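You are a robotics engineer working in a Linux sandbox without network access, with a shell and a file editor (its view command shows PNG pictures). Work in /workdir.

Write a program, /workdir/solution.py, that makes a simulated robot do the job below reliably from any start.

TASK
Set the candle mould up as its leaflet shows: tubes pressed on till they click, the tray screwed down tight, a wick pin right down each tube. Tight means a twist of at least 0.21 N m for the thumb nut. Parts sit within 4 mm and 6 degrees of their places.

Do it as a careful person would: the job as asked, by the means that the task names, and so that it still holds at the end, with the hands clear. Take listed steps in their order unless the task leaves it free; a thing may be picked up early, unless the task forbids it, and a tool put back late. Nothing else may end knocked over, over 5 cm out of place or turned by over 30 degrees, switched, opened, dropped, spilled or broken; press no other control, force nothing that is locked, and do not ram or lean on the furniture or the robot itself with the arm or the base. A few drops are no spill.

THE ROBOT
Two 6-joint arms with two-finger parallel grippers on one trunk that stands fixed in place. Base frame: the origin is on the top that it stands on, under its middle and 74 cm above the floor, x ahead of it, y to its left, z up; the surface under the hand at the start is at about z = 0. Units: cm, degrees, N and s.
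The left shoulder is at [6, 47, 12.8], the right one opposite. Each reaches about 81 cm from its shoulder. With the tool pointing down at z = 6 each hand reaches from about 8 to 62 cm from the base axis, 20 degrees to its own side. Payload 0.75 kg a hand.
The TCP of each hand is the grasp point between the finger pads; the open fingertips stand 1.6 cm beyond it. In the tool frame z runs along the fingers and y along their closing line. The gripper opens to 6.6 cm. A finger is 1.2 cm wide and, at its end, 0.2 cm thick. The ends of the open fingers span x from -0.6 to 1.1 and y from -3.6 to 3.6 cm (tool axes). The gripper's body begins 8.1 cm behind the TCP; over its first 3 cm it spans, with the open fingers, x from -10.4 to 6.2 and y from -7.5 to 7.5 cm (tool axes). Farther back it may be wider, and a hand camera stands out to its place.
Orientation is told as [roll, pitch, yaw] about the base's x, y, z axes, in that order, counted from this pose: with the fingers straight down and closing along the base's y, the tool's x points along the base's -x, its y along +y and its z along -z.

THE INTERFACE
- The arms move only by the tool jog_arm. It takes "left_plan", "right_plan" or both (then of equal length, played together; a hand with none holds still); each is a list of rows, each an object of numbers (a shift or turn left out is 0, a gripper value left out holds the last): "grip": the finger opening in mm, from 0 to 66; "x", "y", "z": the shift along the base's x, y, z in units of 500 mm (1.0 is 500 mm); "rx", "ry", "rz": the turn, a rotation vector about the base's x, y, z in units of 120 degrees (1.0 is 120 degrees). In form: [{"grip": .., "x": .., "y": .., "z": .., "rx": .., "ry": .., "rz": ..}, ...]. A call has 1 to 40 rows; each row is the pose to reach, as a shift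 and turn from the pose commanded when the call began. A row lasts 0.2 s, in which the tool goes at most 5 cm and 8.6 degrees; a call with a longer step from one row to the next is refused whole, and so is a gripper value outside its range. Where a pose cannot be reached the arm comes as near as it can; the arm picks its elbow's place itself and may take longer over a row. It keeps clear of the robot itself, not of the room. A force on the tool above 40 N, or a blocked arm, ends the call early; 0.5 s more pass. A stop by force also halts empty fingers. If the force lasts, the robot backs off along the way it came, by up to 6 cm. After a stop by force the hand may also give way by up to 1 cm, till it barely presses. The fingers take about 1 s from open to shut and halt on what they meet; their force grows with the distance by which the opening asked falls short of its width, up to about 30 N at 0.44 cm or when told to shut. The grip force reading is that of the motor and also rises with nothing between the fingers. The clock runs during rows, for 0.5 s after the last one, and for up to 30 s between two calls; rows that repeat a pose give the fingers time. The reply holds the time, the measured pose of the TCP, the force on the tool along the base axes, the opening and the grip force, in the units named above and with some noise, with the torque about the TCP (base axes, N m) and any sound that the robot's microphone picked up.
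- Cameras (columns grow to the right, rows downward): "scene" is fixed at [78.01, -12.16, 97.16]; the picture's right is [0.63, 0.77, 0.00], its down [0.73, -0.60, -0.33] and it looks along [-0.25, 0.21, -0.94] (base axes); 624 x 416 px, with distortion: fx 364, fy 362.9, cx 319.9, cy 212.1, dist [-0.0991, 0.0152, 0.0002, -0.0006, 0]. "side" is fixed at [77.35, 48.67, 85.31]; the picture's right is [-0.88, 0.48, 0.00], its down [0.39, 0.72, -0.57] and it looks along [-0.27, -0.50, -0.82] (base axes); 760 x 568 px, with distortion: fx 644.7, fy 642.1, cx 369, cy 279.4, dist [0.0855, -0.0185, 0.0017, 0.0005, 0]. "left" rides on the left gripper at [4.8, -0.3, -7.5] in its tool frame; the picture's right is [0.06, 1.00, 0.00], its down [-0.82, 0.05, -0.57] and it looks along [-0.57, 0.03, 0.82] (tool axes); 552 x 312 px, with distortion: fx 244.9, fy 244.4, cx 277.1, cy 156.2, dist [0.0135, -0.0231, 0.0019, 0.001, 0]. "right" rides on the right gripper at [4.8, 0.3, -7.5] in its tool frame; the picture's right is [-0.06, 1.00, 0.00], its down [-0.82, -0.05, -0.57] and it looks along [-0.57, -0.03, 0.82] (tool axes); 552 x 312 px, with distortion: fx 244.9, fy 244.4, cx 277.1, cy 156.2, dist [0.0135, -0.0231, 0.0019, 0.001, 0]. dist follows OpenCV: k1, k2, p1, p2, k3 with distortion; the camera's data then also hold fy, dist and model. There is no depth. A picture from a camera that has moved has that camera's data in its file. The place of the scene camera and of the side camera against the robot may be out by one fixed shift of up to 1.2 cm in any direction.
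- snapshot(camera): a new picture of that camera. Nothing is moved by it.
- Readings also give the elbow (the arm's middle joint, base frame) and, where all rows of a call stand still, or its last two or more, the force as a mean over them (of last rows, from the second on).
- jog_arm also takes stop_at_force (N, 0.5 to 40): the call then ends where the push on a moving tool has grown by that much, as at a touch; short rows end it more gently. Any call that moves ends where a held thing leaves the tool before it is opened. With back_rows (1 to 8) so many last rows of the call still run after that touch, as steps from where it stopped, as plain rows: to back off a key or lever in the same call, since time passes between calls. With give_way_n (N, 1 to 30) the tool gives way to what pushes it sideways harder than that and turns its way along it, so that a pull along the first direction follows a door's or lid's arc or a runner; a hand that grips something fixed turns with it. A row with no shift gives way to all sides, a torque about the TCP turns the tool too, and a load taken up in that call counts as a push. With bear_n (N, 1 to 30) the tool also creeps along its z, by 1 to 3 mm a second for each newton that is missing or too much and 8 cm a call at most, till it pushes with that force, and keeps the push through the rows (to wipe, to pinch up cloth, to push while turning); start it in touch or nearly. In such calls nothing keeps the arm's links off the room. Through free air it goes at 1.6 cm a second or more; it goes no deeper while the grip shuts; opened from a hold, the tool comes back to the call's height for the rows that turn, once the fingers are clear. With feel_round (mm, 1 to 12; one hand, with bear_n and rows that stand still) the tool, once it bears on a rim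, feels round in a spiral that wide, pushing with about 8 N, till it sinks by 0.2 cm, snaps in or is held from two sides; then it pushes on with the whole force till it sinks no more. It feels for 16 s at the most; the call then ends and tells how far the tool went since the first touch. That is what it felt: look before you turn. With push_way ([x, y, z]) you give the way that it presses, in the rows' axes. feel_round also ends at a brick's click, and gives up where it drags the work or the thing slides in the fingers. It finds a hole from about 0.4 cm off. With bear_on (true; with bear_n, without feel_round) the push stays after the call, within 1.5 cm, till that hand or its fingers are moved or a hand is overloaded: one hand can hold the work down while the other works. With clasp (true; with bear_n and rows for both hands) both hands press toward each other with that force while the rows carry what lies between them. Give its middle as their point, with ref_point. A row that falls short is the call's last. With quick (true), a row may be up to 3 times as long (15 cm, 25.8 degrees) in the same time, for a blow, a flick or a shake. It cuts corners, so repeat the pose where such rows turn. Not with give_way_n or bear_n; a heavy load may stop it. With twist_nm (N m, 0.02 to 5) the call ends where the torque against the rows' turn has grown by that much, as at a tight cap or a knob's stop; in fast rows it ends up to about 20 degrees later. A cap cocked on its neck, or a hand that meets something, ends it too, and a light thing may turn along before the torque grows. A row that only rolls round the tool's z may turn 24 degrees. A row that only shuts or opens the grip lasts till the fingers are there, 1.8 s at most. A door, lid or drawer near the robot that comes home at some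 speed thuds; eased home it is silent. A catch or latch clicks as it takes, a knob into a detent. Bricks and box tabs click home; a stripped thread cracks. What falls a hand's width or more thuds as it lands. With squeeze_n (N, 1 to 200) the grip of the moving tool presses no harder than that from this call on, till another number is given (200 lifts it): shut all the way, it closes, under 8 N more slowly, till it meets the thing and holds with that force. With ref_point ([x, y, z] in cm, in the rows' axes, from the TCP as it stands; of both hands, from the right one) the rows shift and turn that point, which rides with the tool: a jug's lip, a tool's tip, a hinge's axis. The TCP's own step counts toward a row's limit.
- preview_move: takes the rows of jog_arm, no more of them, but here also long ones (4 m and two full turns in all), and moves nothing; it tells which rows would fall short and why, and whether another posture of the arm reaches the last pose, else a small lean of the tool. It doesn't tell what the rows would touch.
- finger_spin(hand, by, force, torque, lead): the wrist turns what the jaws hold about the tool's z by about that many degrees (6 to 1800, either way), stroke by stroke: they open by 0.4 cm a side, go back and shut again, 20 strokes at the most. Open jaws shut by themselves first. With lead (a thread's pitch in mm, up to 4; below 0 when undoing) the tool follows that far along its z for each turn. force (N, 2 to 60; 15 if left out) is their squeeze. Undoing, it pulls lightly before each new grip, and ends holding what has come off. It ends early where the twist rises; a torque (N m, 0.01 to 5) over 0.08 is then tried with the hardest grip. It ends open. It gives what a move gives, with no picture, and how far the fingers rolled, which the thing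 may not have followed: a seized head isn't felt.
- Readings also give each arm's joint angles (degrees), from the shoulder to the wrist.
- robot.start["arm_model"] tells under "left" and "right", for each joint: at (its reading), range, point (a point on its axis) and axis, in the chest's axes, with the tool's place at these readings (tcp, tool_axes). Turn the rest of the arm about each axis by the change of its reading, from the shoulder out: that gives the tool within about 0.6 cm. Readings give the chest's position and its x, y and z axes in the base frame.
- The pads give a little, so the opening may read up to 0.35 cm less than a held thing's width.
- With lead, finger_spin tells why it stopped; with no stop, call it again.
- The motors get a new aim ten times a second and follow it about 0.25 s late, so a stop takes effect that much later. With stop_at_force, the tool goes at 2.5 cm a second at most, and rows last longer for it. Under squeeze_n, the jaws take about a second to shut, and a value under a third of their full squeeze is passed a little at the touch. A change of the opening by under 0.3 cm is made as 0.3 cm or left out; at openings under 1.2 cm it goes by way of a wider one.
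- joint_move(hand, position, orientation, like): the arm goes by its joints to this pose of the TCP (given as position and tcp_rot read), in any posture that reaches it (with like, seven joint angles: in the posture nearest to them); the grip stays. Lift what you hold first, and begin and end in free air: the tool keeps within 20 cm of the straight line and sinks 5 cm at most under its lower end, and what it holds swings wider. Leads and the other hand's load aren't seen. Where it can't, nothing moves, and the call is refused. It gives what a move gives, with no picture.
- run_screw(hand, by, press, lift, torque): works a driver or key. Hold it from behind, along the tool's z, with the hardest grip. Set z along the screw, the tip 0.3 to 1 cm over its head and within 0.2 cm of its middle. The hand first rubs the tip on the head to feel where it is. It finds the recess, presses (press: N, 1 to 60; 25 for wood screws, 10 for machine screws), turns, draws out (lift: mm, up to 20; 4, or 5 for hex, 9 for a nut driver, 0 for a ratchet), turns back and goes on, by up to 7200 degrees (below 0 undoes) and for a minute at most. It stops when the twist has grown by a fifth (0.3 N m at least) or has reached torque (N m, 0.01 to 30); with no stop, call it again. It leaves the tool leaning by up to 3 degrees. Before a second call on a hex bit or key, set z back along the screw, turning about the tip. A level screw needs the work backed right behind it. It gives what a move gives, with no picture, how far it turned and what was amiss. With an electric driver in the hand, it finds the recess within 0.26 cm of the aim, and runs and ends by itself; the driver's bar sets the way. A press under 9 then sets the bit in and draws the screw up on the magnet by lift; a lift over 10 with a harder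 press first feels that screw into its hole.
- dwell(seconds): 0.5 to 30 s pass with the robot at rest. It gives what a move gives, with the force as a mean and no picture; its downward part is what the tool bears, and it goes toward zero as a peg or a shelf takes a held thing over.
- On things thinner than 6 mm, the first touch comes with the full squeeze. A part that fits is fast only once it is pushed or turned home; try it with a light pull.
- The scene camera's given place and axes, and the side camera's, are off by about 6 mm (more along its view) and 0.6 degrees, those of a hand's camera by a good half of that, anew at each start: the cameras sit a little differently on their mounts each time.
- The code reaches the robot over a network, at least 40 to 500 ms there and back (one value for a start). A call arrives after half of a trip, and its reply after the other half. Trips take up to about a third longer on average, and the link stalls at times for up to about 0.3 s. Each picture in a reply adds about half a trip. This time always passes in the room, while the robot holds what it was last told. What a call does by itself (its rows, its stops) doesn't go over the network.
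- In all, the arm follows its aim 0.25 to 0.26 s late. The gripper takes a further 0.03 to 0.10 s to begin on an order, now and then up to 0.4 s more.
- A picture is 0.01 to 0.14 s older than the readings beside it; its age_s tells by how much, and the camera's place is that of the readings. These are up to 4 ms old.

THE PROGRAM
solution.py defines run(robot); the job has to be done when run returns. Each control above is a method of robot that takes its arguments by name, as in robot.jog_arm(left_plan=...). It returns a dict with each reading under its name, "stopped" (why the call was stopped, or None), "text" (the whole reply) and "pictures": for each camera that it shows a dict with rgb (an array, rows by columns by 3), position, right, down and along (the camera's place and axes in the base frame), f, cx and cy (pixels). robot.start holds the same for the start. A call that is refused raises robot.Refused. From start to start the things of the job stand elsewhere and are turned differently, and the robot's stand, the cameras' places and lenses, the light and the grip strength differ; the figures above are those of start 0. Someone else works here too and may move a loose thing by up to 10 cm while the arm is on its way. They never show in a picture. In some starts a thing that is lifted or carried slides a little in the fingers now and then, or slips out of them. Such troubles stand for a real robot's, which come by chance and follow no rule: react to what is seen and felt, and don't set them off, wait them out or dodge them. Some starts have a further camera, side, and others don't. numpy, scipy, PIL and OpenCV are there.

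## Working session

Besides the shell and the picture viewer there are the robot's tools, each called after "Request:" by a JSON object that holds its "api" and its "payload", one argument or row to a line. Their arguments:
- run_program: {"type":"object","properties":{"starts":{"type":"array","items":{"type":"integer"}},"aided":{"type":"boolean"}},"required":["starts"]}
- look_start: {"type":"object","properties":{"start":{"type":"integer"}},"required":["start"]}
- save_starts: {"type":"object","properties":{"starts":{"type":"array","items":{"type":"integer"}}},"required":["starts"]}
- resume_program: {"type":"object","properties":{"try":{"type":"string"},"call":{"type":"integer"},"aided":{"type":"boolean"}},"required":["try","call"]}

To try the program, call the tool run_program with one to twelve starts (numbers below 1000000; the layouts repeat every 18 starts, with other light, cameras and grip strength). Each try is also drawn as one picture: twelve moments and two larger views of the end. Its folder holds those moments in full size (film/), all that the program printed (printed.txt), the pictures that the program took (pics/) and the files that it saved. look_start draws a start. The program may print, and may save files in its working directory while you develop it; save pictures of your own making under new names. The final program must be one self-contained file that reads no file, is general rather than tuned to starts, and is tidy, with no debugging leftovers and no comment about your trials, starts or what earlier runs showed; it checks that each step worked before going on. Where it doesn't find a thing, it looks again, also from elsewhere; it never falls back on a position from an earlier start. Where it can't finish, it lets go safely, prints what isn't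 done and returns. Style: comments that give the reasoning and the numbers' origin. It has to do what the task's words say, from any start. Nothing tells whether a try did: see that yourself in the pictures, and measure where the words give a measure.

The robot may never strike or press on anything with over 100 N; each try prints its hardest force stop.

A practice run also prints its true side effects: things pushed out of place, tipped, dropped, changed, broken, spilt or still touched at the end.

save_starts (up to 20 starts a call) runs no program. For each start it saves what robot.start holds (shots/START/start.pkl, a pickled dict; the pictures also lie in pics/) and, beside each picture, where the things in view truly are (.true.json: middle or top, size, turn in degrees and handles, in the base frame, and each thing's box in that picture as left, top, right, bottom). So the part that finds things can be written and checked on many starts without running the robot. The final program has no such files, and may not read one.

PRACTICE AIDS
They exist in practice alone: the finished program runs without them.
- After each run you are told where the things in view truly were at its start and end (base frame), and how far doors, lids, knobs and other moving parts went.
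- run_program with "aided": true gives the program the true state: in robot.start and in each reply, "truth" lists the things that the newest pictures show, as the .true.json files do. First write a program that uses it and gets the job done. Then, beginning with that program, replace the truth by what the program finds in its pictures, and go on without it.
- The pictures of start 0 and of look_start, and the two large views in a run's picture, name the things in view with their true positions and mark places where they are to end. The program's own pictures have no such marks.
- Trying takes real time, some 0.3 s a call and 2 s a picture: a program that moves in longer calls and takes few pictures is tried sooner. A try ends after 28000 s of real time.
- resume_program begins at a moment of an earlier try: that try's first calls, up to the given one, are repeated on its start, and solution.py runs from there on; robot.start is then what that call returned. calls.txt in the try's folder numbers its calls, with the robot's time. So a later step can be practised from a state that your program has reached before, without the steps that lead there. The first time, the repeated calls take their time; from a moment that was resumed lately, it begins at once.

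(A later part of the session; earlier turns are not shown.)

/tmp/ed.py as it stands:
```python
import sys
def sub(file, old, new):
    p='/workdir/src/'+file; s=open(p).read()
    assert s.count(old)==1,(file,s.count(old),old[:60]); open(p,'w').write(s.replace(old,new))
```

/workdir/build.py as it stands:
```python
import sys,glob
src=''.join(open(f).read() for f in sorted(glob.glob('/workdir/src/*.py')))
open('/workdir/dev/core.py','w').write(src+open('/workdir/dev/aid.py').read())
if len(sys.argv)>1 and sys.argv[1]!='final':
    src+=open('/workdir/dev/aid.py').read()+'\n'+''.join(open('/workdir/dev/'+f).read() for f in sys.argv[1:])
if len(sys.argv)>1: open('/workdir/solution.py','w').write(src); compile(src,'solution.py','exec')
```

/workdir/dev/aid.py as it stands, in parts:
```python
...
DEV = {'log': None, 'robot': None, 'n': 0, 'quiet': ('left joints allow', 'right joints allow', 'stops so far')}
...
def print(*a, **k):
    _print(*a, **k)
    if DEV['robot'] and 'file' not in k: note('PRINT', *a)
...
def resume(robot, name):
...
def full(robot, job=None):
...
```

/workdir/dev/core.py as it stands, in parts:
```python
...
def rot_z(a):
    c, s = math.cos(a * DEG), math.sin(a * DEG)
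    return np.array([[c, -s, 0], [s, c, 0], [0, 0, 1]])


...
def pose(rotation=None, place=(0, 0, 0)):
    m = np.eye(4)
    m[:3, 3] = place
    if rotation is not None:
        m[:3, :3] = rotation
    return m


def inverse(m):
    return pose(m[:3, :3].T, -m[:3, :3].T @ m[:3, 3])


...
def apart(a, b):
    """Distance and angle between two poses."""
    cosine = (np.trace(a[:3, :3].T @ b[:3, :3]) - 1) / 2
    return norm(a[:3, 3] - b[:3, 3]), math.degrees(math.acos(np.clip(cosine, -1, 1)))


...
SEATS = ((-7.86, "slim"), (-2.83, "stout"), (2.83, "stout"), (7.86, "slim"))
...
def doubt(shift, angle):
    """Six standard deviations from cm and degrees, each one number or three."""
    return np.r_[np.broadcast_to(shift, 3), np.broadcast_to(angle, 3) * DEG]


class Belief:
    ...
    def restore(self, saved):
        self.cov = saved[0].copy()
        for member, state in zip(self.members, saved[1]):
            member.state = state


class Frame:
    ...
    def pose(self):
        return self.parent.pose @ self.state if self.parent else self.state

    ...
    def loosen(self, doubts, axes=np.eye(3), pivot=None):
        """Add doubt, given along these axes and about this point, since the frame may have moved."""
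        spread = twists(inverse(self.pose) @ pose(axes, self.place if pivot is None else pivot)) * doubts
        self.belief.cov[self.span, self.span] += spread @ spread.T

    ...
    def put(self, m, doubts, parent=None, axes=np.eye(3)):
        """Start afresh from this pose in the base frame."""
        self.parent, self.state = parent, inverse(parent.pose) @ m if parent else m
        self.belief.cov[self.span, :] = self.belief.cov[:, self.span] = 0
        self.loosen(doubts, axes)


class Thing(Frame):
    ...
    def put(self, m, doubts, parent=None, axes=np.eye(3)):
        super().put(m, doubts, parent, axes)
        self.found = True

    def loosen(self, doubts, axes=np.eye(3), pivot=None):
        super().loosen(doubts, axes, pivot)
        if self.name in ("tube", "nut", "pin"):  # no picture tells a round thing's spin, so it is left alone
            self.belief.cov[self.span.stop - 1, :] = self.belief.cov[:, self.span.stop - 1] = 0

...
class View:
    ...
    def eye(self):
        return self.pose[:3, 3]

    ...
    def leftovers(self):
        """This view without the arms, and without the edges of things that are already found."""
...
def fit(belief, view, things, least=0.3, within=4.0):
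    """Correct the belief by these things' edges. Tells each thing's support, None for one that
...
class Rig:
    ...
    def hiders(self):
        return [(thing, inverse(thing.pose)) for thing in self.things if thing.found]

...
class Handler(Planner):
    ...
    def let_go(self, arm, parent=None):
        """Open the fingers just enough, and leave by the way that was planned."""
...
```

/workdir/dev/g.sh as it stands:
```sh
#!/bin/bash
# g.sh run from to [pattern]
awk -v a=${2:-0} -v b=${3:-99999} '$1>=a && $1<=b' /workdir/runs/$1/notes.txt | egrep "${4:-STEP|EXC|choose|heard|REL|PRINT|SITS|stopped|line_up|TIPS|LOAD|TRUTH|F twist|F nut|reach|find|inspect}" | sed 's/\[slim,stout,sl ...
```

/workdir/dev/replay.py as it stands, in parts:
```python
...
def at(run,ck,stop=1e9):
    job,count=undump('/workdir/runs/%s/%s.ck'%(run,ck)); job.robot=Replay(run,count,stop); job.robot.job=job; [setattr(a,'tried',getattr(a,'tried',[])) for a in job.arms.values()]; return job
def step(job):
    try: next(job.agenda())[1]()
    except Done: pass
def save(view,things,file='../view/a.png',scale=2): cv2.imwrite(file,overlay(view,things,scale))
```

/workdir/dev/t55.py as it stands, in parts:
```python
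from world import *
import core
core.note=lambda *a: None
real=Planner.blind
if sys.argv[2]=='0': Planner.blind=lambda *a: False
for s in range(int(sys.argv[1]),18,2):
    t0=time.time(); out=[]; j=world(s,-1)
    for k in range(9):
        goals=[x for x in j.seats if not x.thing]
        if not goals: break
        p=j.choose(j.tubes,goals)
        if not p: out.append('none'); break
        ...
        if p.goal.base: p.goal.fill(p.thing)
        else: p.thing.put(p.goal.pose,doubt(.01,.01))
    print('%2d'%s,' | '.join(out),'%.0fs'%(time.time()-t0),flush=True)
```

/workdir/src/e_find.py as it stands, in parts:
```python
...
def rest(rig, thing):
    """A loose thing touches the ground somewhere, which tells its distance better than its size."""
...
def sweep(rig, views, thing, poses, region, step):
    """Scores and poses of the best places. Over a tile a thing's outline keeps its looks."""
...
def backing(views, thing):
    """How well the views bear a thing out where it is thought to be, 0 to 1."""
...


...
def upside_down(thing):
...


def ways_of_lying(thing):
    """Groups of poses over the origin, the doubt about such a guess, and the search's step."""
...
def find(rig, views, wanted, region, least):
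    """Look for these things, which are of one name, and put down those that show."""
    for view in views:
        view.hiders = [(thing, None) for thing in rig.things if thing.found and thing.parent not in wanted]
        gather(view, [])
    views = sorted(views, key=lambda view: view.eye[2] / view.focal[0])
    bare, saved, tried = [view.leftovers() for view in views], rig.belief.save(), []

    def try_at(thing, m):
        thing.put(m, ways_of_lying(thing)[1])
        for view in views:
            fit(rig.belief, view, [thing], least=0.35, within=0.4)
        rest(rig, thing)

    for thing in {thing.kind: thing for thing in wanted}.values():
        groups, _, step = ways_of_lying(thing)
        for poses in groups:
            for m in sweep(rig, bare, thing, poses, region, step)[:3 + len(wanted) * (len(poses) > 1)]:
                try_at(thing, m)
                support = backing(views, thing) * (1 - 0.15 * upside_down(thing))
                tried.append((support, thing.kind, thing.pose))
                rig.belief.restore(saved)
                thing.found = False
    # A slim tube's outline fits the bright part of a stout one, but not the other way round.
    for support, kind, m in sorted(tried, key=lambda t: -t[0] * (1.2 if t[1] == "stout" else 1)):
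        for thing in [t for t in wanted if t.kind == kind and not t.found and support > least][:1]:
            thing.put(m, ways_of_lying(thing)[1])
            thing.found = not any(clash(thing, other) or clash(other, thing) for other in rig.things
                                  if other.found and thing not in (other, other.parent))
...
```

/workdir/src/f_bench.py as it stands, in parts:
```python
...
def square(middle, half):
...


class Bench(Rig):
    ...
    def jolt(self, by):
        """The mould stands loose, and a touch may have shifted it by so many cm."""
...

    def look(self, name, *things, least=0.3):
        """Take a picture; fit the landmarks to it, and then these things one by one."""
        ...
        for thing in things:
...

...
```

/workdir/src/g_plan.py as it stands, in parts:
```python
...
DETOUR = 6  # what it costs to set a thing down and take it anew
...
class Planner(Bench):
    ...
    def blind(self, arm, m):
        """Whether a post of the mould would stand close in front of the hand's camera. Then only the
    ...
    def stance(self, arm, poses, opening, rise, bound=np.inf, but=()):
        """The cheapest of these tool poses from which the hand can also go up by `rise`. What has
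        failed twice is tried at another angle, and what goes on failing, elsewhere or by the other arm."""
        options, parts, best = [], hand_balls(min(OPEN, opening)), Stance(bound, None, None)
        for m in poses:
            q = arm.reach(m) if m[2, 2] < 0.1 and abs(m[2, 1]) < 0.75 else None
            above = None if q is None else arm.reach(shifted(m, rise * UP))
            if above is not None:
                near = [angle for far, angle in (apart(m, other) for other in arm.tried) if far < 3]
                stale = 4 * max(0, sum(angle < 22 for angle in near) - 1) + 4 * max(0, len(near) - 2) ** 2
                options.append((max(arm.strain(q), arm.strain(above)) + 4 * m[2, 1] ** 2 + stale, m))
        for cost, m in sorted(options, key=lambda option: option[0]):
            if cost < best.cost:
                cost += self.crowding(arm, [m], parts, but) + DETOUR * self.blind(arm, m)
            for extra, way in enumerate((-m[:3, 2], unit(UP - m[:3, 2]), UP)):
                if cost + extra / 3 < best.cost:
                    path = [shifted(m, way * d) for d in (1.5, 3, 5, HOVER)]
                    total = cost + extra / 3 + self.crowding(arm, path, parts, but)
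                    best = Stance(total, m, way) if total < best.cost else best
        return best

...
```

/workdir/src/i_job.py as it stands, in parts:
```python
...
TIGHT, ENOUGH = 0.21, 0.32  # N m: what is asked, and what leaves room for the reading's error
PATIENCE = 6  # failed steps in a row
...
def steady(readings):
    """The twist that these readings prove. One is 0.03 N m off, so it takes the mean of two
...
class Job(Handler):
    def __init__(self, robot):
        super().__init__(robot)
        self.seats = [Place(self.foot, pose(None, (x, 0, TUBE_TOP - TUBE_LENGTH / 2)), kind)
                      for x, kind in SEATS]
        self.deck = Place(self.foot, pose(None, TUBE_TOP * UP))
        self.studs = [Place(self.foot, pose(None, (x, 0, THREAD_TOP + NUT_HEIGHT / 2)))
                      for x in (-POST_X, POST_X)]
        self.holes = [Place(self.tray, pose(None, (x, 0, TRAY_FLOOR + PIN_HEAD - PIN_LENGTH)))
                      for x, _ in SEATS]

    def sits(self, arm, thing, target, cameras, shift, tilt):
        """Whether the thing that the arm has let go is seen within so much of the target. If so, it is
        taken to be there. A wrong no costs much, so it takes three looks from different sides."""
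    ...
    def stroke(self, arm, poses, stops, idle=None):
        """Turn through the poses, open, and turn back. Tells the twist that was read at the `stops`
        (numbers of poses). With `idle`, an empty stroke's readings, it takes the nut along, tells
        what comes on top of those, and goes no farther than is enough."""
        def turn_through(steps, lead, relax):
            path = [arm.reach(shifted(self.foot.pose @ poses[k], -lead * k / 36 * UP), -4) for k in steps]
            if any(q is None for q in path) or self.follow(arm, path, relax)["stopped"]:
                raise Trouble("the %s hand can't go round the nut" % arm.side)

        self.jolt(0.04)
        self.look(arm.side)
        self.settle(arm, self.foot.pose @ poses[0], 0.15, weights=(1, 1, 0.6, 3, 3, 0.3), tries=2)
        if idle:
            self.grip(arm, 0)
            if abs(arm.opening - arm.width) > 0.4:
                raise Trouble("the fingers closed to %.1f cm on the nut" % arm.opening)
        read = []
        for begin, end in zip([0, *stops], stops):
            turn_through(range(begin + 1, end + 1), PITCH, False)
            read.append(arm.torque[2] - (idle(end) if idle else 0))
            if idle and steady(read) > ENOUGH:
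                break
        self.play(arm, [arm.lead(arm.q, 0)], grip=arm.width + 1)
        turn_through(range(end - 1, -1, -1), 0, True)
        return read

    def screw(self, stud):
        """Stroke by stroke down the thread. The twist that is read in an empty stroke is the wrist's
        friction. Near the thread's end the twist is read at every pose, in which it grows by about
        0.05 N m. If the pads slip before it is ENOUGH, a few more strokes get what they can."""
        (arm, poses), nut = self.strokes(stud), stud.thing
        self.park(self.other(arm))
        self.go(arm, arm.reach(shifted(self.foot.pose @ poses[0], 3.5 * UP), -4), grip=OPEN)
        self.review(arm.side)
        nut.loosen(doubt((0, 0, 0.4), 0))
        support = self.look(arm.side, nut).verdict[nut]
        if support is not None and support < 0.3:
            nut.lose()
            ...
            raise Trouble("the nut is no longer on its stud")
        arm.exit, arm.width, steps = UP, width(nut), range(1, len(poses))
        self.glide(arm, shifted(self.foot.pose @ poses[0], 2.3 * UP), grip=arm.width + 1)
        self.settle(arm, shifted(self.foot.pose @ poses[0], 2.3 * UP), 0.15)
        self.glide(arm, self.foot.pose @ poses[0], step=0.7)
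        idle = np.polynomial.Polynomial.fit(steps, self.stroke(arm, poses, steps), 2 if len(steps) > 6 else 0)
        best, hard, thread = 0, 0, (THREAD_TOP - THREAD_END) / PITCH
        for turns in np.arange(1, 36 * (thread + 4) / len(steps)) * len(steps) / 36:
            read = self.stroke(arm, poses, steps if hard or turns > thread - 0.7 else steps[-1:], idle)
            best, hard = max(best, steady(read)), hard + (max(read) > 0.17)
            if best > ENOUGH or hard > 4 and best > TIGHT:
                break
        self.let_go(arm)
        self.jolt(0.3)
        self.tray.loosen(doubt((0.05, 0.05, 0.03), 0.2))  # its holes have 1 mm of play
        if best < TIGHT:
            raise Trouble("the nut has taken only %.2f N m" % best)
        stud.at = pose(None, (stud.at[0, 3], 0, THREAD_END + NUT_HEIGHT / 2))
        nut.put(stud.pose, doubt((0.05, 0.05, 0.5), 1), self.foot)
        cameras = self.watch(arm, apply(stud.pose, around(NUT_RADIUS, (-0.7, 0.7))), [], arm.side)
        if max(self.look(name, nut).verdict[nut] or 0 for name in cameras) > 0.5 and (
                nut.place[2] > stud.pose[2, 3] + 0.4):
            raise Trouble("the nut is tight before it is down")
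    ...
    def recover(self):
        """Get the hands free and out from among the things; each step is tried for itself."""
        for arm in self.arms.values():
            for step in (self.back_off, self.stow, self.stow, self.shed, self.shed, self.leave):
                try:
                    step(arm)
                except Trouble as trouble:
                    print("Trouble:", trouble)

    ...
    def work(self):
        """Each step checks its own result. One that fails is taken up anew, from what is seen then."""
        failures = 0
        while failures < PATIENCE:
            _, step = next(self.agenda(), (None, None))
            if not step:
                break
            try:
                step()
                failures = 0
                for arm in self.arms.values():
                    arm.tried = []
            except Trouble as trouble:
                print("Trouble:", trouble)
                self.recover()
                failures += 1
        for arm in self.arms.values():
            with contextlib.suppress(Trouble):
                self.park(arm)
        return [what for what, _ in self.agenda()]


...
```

```bash
cd /workdir && cat > /tmp/e3.py <<'E'
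import sys,re; sys.path.insert(0,'/tmp')
from ed import sub
E,F,I='e_find.py','f_bench.py','i_job.py'
sub(E,'''    bare, saved, tried = [view.leftovers() for view in views], rig.belief.save(), []

    def try_at(thing, m):
        thing.put(m, ways_of_lying(thing)[1])
        for view in views:
            fit(rig.belief, view, [thing], least=0.35, within=0.4)
        rest(rig, thing)
''','''    bare, saved, tried = [view.leftovers() for view in views], rig.belief.save(), []
    for view in views:  # what rides on a wanted thing goes wherever that is tried, and hides parts of it
        view.hiders = rig.hiders()
    cover = [rig.tray] * (rig.tray.parent in wanted)  # once it is on, more shows of it than of the foot
    up = rig.tray.state if cover else np.eye(4)

    def try_at(thing, m):
        thing.put(m, ways_of_lying(thing)[1])
        for view in views:
            fit(rig.belief, view, cover + [thing], least=0.35, within=0.4)
        rest(rig, thing)
''')
sub(E,'''        groups, _, step = ways_of_lying(thing)
        for poses in groups:
            for m in sweep(rig, bare, thing, poses, region, step)[:3 + len(wanted) * (len(poses) > 1)]:
                try_at(thing, m)
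                support = backing(views, thing) * (1 - 0.15 * upside_down(thing))
''','''        (groups, _, step), top = ways_of_lying(thing), (cover + [thing])[0]
        for poses in groups:
            guesses = sweep(rig, bare, top, [m @ up for m in poses], region, step)
            for m in guesses[:3 + len(wanted) * (len(poses) > 1)]:
                try_at(thing, m @ inverse(up))
                support = backing(views, top) * (1 - 0.15 * upside_down(thing))
''')
sub(I,'''        (numbers of poses). With `idle`, an empty stroke's readings, it takes the nut along, tells
        what comes on top of those, and goes no farther than is enough."""''',
'''        (numbers of poses). With `idle`, an empty stroke's readings, it takes the nut along, tells
        what comes on top of those, and goes no farther than is enough. A tight nut rolls out of the
        pads; that shows as their closing by more than its knurls account for (0.9 mm)."""''')
sub(I,'''        self.jolt(0.04)
        self.look(arm.side)
''','''        self.jolt(0.04)
        self.tray.loosen(doubt((0.02, 0.02, 0), 0.05))
        self.look(arm.side)
''')
sub(I,'''        read = []
''','''        read, closed = [], arm.opening
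''')
sub(I,'''            if idle and steady(read) > ENOUGH:
''','''            if idle and (steady(read) > ENOUGH or arm.opening < closed - 0.13):
''')
sub(I,'''        friction. Near the thread's end the twist is read at every pose, in which it grows by about
        0.05 N m. If the pads slip before it is ENOUGH, a few more strokes get what they can."""''',
'''        friction. Where the thread's end may be near, the twist is read at every pose, in which it grows
        by about 0.05 N m. If the pads slip before it is ENOUGH, a few more strokes get what they can."""''')
sub(I,'''            read = self.stroke(arm, poses, steps if hard or turns > thread - 0.7 else steps[-1:], idle)
            best, hard = max(best, steady(read)), hard + (max(read) > 0.17)
            if best > ENOUGH or hard > 4 and best > TIGHT:
                break
        self.let_go(arm)
        self.jolt(0.3)
''','''            near = hard or self.failures or turns > thread - 0.7
            read = self.stroke(arm, poses, steps if near else steps[-1:], idle)
            best, hard = max(best, steady(read)), hard + (max(read) > 0.17)
            self.jolt(0.25 * (hard > 0))
            if best > ENOUGH or hard > 2 and best > (TIGHT + ENOUGH) / 2 or hard > 4 and best > TIGHT:
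                break
        self.let_go(arm)
        self.jolt(0.2)
''')
sub(I,'''                      for x, _ in SEATS]

''','''                      for x, _ in SEATS]
        self.failures = 0  # since a step last worked

''')
sub(I,'''        failures = 0
        while failures < PATIENCE:''','''        while self.failures < PATIENCE:''')
sub(I,'''                failures = 0
''','''                self.failures = 0
''')
sub(I,'''                failures += 1
''','''                self.failures += 1
''')
sub(I,'''each step is tried for itself."""
''','''each step is tried for itself."""
        self.jolt(0.3)
''')
E
python3 /tmp/e3.py && python3 build.py && cd dev && cat > t57.py <<'E'
# the believed mould is displaced; does review() find it again?
from replay import *
core.note=lambda *a: None
import re
rnd=np.random.default_rng(1)
for run in sys.argv[1:]:
    lines=open('/workdir/runs/%s/notes.txt'%run).read().split('\n')
    steps=[(int(l.split()[0]),l.split('STEP ')[1]) for l in lines if 'STEP ' in l and 'found' not in l]
    for n,what in steps[1::2]:
        j=at(run,'c%04d'%n); j.failures=0; views=[]
        class Got(BaseException): pass
        rv=Bench.review
        def review(self,name):
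            v=rv(self,name); views.append(v)
            if name in self.arms and (v.verdict.get(self.foot) or 0)>0 and len(views)>1: raise Got()
            return v
        Bench.review=review
        try: step(j); continue
        except Got: pass
        except Exception as e: print('skip',repr(e)[:50]); continue
        finally: Bench.review=rv
        own=views[-1]; wide=[v for v in views if not v.camera.parent][:2]
        was=j.foot.pose; saved=j.belief.save(); out=[]
        for far in (1,5,10):
            j.belief.restore(saved); a=rnd.uniform(0,360)
            j.foot.state=pose(None,rot_z(a)@(far,0,0))@j.foot.state@pose(rot_z(rnd.uniform(-10,10)))
            j.foot.found=False; t=time.time()
            find(j,[own]+wide,[j.foot],square(j.foot.place,12),0.4)
            out.append('%.2f/%.1f'%apart(j.foot.pose,was) if j.foot.found else 'none'); j.foot.found=True
        print(run,n,what,len(wide),'wide',out,'%.0fs'%(time.time()-t),flush=True)
E
(timeout 550 python3 t57.py 044_start64 044_start85 > /tmp/a0 2>&1 & timeout 550 python3 t57.py 044_start71 044_start55 > /tmp/a1 2>&1 & wait); cat /tmp/a0 /tmp/a1
```

```text
044_start64 90 not all tubes are on 2 wide ['0.05/0.1', '0.02/0.2', '0.02/0.2'] 2s
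044_start64 176 not all tubes are on 2 wide ['0.04/0.0', '0.04/0.1', '0.04/0.1'] 2s
044_start64 254 the tray isn't on 2 wide ['0.02/0.0', '0.02/0.0', '0.02/0.0'] 3s
skip Trouble('the fingers closed to 4.0 cm on the nut')
skip Trouble('the fingers closed to 0.0 cm on the nut')
skip AssertionError(({'camera': 'scene'}, {'camera': 'l
044_start85 70 not all tubes are on 2 wide ['0.12/0.0', '0.12/0.0', '0.12/0.0'] 2s
044_start85 161 not all tubes are on 2 wide ['0.06/0.0', '0.06/0.0', '0.06/0.0'] 2s
044_start85 281 not both nuts are on 2 wide ['0.02/0.0', '0.02/0.0', '0.02/0.0'] 1s
044_start85 533 not both nuts are on 2 wide ['0.07/0.1', '0.07/0.1', '0.07/0.1'] 1s
044_start85 829 not all wick pins are in 2 wide ['0.09/0.2', '0.09/0.2', '0.09/0.2'] 1s
044_start85 931 not all wick pins are in 2 wide ['0.06/0.1', '0.06/0.1', '0.06/0.1'] 2s
044_start71 75 not all tubes are on 2 wide ['0.14/0.0', '0.14/0.0', '0.14/0.0'] 2s
044_start71 176 not all tubes are on 2 wide ['0.03/0.0', '0.03/0.0', '0.03/0.0'] 3s
044_start71 315 not both nuts are on 2 wide ['0.03/0.1', '0.03/0.1', '0.03/0.1'] 2s
044_start71 565 not both nuts are on 2 wide ['0.04/0.0', '0.04/0.0', '0.04/0.0'] 2s
044_start71 814 not all wick pins are in 2 wide ['0.05/0.1', '0.05/0.1', '0.05/0.1'] 2s
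044_start71 956 not all wick pins are in 2 wide ['0.03/0.0', '0.03/0.0', '0.03/0.0'] 1s
044_start55 69 not all tubes are on 2 wide ['0.05/0.1', '0.05/0.1', '0.05/0.1'] 3s
044_start55 166 not all tubes are on 2 wide ['0.07/0.1', '0.07/0.1', '0.07/0.1'] 2s
044_start55 278 not both nuts are on 2 wide ['0.05/0.1', '0.05/0.1', '0.05/0.1'] 2s
044_start55 502 not both nuts are on 2 wide ['0.04/0.0', '0.04/0.0', '0.04/0.0'] 1s
044_start55 761 not all wick pins are in 2 wide ['0.05/0.0', '0.05/0.0', '0.05/0.0'] 1s
044_start55 899 not all wick pins are in 2 wide ['0.03/0.1', '0.03/0.1', '0.03/0.1'] 2s
```

```bash
cd /workdir && grep -n 'PRINT Trouble' runs/044_start{76,65}/notes.txt | cut -c1-120; W=140 dev/g.sh 044_start76 0 520 "> take|heard|PRINT|SITS|stopped|height|put_down"; n=$(grep -n "pin isn't right" runs/044_start65/notes.txt | head -1 | cut -d: -f1); sed -n "$((n-42)),$((n+40))p" runs/044_start65/notes.txt | grep -v 'shed\|look s\|settle' | cut -c1-170
```

```text
runs/044_start76/notes.txt:326: 304 PRINT Trouble: the tube doesn't go into its place
runs/044_start65/notes.txt:40:  41 PRINT Trouble: the tube has moved
runs/044_start65/notes.txt:993:1129 PRINT Trouble: the pin isn't right down
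 32 > take Plan(15.4 right stout take 1.0 [ 57.63 -16.86 8.77]/45 give 0.3 [45.63 8.45 9.47]/45) goal @[2.8 0. 6.4]
 60 height stout @[2.8 0. 6.4] -> 0.51 (0.0s)
 72 SITS True
 90 < jog_arm {} heard: snap
 97 > take Plan(16.6 right stout take 2.5 [ 42.65 -24.95 2.89]/65 give 0.7 [44.76 2.47 9.14]/35) goal @[-2.8 0. 6.4]
 135 height stout @[-2.8 0. 6.4] -> 0.26 (0.0s)
 154 SITS True
 174 < jog_arm {} heard: snap
 182 > take Plan(15.8 right slim take 4.0 [ 57.98 -21.13 3.36]/38 give 11.0 [46.03 12.5 9.33]/55) goal @[7.9 0. 6.4]
 212 height slim @[7.9 0. 6.4] -> inf (0.0s)
 230 height slim @[7.9 0. 6.4] -> 1.54 (0.0s)
 248 height slim @[7.9 0. 6.4] -> 1.48 (0.0s)
 252 height slim @[7.9 0. 6.4] -> inf (0.0s)
 268 height slim @[7.9 0. 6.4] -> 1.53 (0.0s)
 273 height slim @[7.9 0. 6.4] -> inf (0.0s)
 292 height slim @[7.9 0. 6.4] -> 1.48 (0.0s)
 303 height slim @[7.9 0. 6.4] -> inf (0.0s)
 304 PRINT Trouble: the tube doesn't go into its place
 305 > put_down right [54. -3. 4.75]/180
 317 > take Plan(15.5 right slim take 0.7 [54. -3.63 7.29]/55 give 1.0 [44.23 -2.75 8.97]/55) goal @[-7.9 0. 6.4]
 342 height slim @[-7.9 0. 6.4] -> 0.46 (0.0s)
 346 < jog_arm {} heard: snap
 354 > take Plan(29.6 right slim take 9.5 [ 44.86 -11.37 2.03]/47 give 1.3 [53.82 2.43 9.48]/45) goal @[54. 3. 4.8]
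 369 > put_down right [54. 3. 4.75]/180
 377 > take Plan(11.5 left slim take 5.4 [54.13 4.12 8.86]/55 give 4.8 [46.13 14.67 10.55]/55) goal @[7.9 0. 6.4]
 407 height slim @[7.9 0. 6.4] -> 0.42 (0.0s)
 419 SITS True
 439 < jog_arm {} heard: snap
 446 > take Plan(5.9 left tray take 3.1 [59.03 14.67 1.81]/40 give 0.0 [43.46 11.92 12.99]/40) goal @[ 0. 0. 11.2]
 491 height tray @[ 0. 0. 11.2] -> 2.00 (0.0s)
 517 height tray @[ 0. 0. 11.2] -> 1.06 (0.0s)
1100   look right foot 0.50 tray 0.76 pinB 0.79
1101   look left foot 0.70 tray 0.75 tubeB 0.96 pinB 0.94
1101    LOAD pin slid 0.1 moved [-0.   -0.01  0.  ] [-0.09 -0.3  -0.07] open 1.15 t 2832
1103   look right foot 0.50 tray 0.76 pinB 0.82
1104   look left foot 0.70 tray 0.68 tubeB 0.95 pinB 0.94
1104    LOAD pin slid 0.1 moved [-0.01 -0.    0.01] [ 0.   -0.02  0.  ] open 1.15 t 2836
1104   line_up left [right,left] @[-2.8  0.  -9.4]  -> 0.11 (18.4s)
1104    TIPS [-0.01 -0.06  9.91] tilt [-0.69 -1.39]
1106   look right foot 0.50 tray 0.74 pinB 0.95
1107   look left foot 0.90 tray 0.76 tubeB 0.93 pinB 0.94
1107    LOAD pin slid 0.4 moved [ 0.01 -0.01 -0.01] [-0.11  0.17 -0.07] open 1.15 t 2840
1107    TIPS [-0.09 -0.14  8.76] tilt [-1.26 -2.04]
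1107   height pin @[-2.8  0.  -9.4]  -> 8.76 (0.0s)
1109   look right foot 0.49 tray 0.77 pinB 0.87
1110   look left foot 0.90 tray 0.75 tubeB 0.98 pinB 0.95
1110    LOAD pin slid 0.4 moved [-0.12 -0.01  0.16] [-0.18  1.04 -0.1 ] open 1.17 t 2844
1112   look right foot 0.48 tray 0.76 pinB 0.91
1113   look left foot 0.60 tray 0.77 tubeB 0.97 pinB 1.00
1113    LOAD pin slid 0.4 moved [-0.06 -0.   -0.05] [0.04 0.58 0.04] open 1.17 t 2849
1115 > let_go left tray
1116   grip left 2.28 -> open 2.26 6.60 (3.2s)
1117 REL pin [ 0.19 -0.32  0.55] tilt [0.26 0.65]
1118   look right foot 0.52 tray 0.75 pinB 0.89 pin 0.42
1119   look left foot 0.91 tray 0.86 tubeB 0.94 pinB 0.96 pin 0.85
1119 > watch left .. [] right
1121   travel right [42.2  7.  99.3 50.  36.1 76.9] -> None (6.8s)
1122   look right foot 0.93 tray 0.67 tubeB 0.90 pinB 0.91
1122 REL pin [ 0.25 -0.52  0.18] tilt [1.82 2.81]
1123   look right foot 0.92 tray 0.70 tubeB 0.91 pinB 0.93 pin 0.67
1124   look left foot 0.88 tray 0.87 tubeB 0.91 pinB 0.96 pin 0.81
1124 > watch left .. [] right
1126   travel right [30.8 33.9 83.4 94.6 64.6 95.5] -> None (5.3s)
1127   look right foot 0.46 tray 0.58 pinB 0.90
1127 REL pin [ 0.25 -0.47  0.08] tilt [3.39 6.84]
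1128   look right foot 0.51 tray 0.57 pinB 0.92 pin 0.65
1129   look left foot 0.88 tray 0.84 tubeB 0.83 pinB 0.92 pin 0.85
1129 REL pin [ 0.25 -0.4   0.22] tilt [3.02 6.14]
1129 SITS False
1129 PRINT Trouble: the pin isn't right down
1129 > recover
1129 CHECKPOINT c1129 time 2878 real 3841
1129 STEP not all wick pins are in
1129   choose [pin,pin] [@[-2.8  0.  -9.4],@[ 2.8  0.  -9.4],@[ 7.9  0.  -9.4]] -> Plan(3.2 left pin take 0.5 [41.49  3.21 13.98]/37 give 0.9 [41.14  2.97 13.79]/30) goal
1129 > take Plan(3.2 left pin take 0.5 [41.49  3.21 13.98]/37 give 0.9 [41.14  2.97 13.79]/30) goal @[-2.8  0.  -9.4]
1132   travel left [ 54.3  11.2  89.3 -12.   43.6  19. ] -> None (7.1s)
1133   look left foot 0.51 tray 0.66 tubeB 0.85
1133   inspect left pin -> pin (1.0s)
1135   look left foot 0.64 tray 0.70 pin 0.63
1139   grip left 0 -> open 1.15 6.60 (1.7s)
1141   look left foot 0.71 tray 0.53 tubeB 0.90
1141    LOAD pin slid 1 moved [ 0.03  0.02 -0.15] [ 0.14  2.99 -0.08] open 1.19 t 2905
1141 > bring left [41.35  2.82  1.95]/180
1144   travel right [-10. -25.  90.   0.  80.   0.] -> None (9.8s)
1146   travel left [53.1 21.5 63.7 -7.3 62.2 13. ] -> None (2.8s)
1146 > watch left .. [[41.22  2.91 13.75]/33,[38.32  5.44 19.59]/33] left
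1149   travel right [ 39.8   5.5 116.9 101.   32.1  21. ] -> None (9.0s)
1150   look right foot 0.74 tray 0.69 tubeB 0.90 pinB 0.68
1151   look right foot 0.73 tray 0.65 tubeB 0.92 pinB 0.72
1152   look left foot 0.68 tray 0.62 tubeB 0.94
1152    LOAD pin slid 1 moved [-0.12  0.    0.19] [-0.02 -1.57  0.01] open 1.19 t 2925
1156   look right foot 0.75 tray 0.70 tubeB 0.92 pinB 0.80
1157   look left foot 0.81 tray 0.59 tubeB 0.93
1157    LOAD pin slid 0.1 moved [ 0.02 -0.   -0.02] [-0.05 -0.28  0.03] open 1.19 t 2932
1160   look right foot 0.78 tray 0.65 tubeB 0.94 pinB 0.79
1161   look left foot 0.81 tray 0.64 tubeB 0.94
1161    LOAD pin slid 0.1 moved [-0.01 -0.    0.  ] [-0.02 -0.02  0.01] open 1.19 t 2937
1161   line_up left [right,left] @[-2.8  0.  -9.4]  -> 0.03 (15.0s)
```

```bash
cd /workdir && python3 - <<'E'
import sys; sys.path.insert(0,'/tmp')
from ed import sub
sub('g_plan.py','+ DETOUR * self.blind(arm, m)','+ 2 * DETOUR * self.blind(arm, m)')
E
sed -n '/^def full/,$p' dev/aid.py; cat > dev/q13.py <<'E'
def run(robot):
    robot, job = resume(robot, 'c0687'); job.failures = 2; DEV['most'] = 1
    full(robot, job)
E
python3 build.py q13.py && cd dev && sed -i 's/^for s in range(int(sys.argv\[1\]),18,2):/for s in map(int,sys.argv[1].split(",")):/' t55.py && (python3 t55.py 1,13,12 1 > /tmp/b0 & python3 t55.py 4,17 1 > /tmp/b1 & wait); sort -n /tmp/b0 /tmp/b1
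```

```text
def full(robot, job=None):
    if job is None: robot, job = start_job(robot)
    agenda, n = job.agenda, [0]
    def spy():
        for what, step in agenda():
            def go(step=step, what=what):
                del job.agenda
                try: n[0] += 1; checkpoint(job, 'c%04d' % robot.count); note('STEP', what)
                finally: job.agenda = spy
                if n[0] > DEV.get('most', 99): raise SystemError('enough')
                r = job.robot; del job.agenda
                try: step()
                finally: job.agenda = spy
            yield what, go
    job.agenda = spy
    try: left = job.work(); print('LEFT', left, 'time %.0f real %.0f' % (robot.time, time.time() - robot.t0))
    except Exception: traceback.print_exc(); note('EXC', traceback.format_exc())
    finally: robot.save()
 1 slr 75(4.6,5.9) | str 45(1.5,0.0) | str 35(4.7,0.7) | slr 65(4.1,0.2)D | slr 25(0.6,0.0) 25s
 4 str 45(1.0,0.2) | str 45(2.6,1.8) | slr 75(4.7,0.0)D | slr 55(0.4,7.2) | slr 45(10.4,3.0) 41s
12 str 55(1.0,0.8) | slr 45(4.5,5.7) | str 35(2.2,0.4) | slr 45(3.3,0.9) 25s
13 slr 65(3.0,1.9) | str 55(1.0,0.0) | str 35(3.3,0.7) | slr 65(7.9,0.1) 14s
17 slr 65(1.1,2.4) | str 55(1.0,0.5) | str 65(5.1,0.9)D | str 35(1.1,0.3) | slr 65(4.5,0.7) 15s
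```

Request:
{"api": "resume_program", "payload": {
  "try": "044_start64",
  "call": 687,
  "aided": false
}}

```text
start 64: the program ran to its end; ended at 1792 s after 51 calls; force stops 0; side effects: none; picture: runs/045_start64/film.png
truly, at the start (base frame, cm): candle mould foot middle [44.7, -0.6, 6.6], turned 87.0 degrees; pouring tray middle [58.9, -0.7, 0.8], turned 85.0 degrees; wick pin middle [49.3, 21.9, 6.9], turned 84.0 degrees; wick pin middle [49.8, 26.2, 6.9], turned 84.0 degrees; wick pin middle [50.3, 30.6, 6.9], turned 84.0 degrees; wick pin middle [50.8, 35.0, 6.9], turned 84.0 degrees; slim mould tube middle [57.5, -32.6, 5.7], turned 97.0 degrees; stout mould tube middle [54.0, -28.1, 3.0], turned -101.0 degrees; stout mould tube middle [31.9, -37.5, 2.1], turned 14.0 degrees; slim mould tube middle [43.9, -21.8, 2.3], turned 92.0 degrees; thumb nut middle [62.6, 19.7, 1.2], turned -122.0 degrees; thumb nut middle [44.2, 36.3, 0.8], turned -118.0 degrees; candle mould leaflet middle [24.5, 4.4, 13.3], turned 100.0 degrees; tube board middle [52.5, -28.7, 1.3], turned 97.0 degrees; wick pin board middle [54.6, 27.9, 2.7], turned 84.0 degrees
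truly, at the end (base frame, cm): candle mould foot middle [44.5, -0.4, 6.6], turned 87.0 degrees; pouring tray middle [44.4, -0.5, 11.9], turned 88.0 degrees; wick pin middle [49.3, 21.9, 6.9], turned 84.0 degrees; wick pin middle [49.8, 26.2, 6.9], turned 84.0 degrees; wick pin middle [50.3, 30.6, 6.9], turned 84.0 degrees; wick pin middle [50.8, 35.0, 6.9], turned 84.0 degrees; slim mould tube middle [44.9, 7.4, 6.4], turned 108.0 degrees; stout mould tube middle [44.6, 2.4, 6.4], turned -59.0 degrees; stout mould tube middle [44.4, -3.2, 6.4], turned -123.0 degrees; slim mould tube middle [44.2, -8.2, 6.4], turned -77.0 degrees; thumb nut middle [62.6, 19.7, 1.2], turned -122.0 degrees; thumb nut middle [45.1, 12.5, 12.2], turned 105.0 degrees; candle mould leaflet middle [24.5, 4.4, 13.3], turned 100.0 degrees; wick pin board middle [54.6, 27.9, 2.7], turned 84.0 degrees; tube board middle [52.5, -28.7, 1.3], turned 97.0 degrees
Traceback (most recent call last):
  File "solution.py", line 2609, in full
    try: left = job.work(); print('LEFT', left, 'time %.0f real %.0f' % (robot.time, time.time() - robot.t0))
                ~~~~~~~~^^
  File "solution.py", line 2384, in work
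    step()
    ~~~~^^
  File "solution.py", line 2603, in go
    if n[0] > DEV.get('most', 99): raise SystemError('enough')
                                   ^^^^^^^^^^^^^^^^^^^^^^^^^^^
SystemError: enough
```

```bash
cd /workdir; grep -v 'look s' runs/045_start64/notes.txt | cut -c1-170 | head -50
```

```text
 687 CHECKPOINT c0687 time 0 real 0
 687 STEP a nut isn't tight
 690   travel left [41.4 35.  48.7 -0.  96.3 20.5] -> None (8.1s)
 691   look left foot 0.42 tray 0.42 pinB 0.93
 692   look left foot 0.43 tray 0.41 pinB 0.92 nut 0.43
 693   settle left [43.92 12.04 15.92]/0 0.15 -> 0.14 (0.0s)
 695   look left foot 0.74 tray 0.93 pinB 0.95
 696   settle left [44.32 12.05 13.62]/0 0.15 -> 0.15 (1.4s)
 713 F idle [ 0.01  0.01  0.01  0.02  0.02  0.07  0.02  0.03 -0.01  0.05  0.02  0.02  0.    0.  ]
 714   look left foot 0.96 tray 0.93 pinB 0.95
 715   settle left [44.42 12.07 13.62]/0 0.15 -> 0.05 (1.3s)
 716   grip left 0 -> open 2.83 6.58 (1.5s)
 723 F twist [0.34 0.25 0.28 0.26 0.1 ]
 724   look left foot 0.97 tray 0.91 pinB 0.94
 725   settle left [44.79 12.08 13.62]/0 0.15 -> 0.14 (1.4s)
 726   grip left 0 -> open 2.88 6.58 (1.6s)
 730 F twist [0.39 0.29]
 730 > let_go left
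 731   grip left 4.00 -> open 3.98 6.58 (0.7s)
 732 > watch left .. [] left
 735   travel right [54.9 23.2 63.8  3.9 56.3 -9.7] -> None (5.8s)
 736   look right foot 0.83 tray 0.67 pinB 0.84
 737   look right foot 0.61 tray 0.51 pinB 0.68 nut 0.74
 738   look left foot 0.91 tray 0.93 pinB 0.88 nut 0.70
 738 CHECKPOINT c0738 time 1791 real 117
 738 STEP not both nuts are on
 738 EXC Traceback (most recent call last):
  File "solution.py", line 2609, in full
    try: left = job.work(); print('LEFT', left, 'time %.0f real %.0f' % (robot.time, time.time() - robot.t0))
                ~~~~~~~~^^
  File "solution.py", line 2384, in work
    step()
    ~~~~^^
  File "solution.py", line 2603, in go
    if n[0] > DEV.get('most', 99): raise SystemError('enough')
                                   ^^^^^^^^^^^^^^^^^^^^^^^^^^^
SystemError: enough
```

```bash
cd /workdir && rm -rf /tmp/src_bak8 && cp -r src /tmp/src_bak8 && python3 build.py q12.py && tail -3 solution.py; df -h /workdir | tail -1
```

```text
def run(robot):
    full(robot)
/dev/vda        252G   16G   67G  19% /
```

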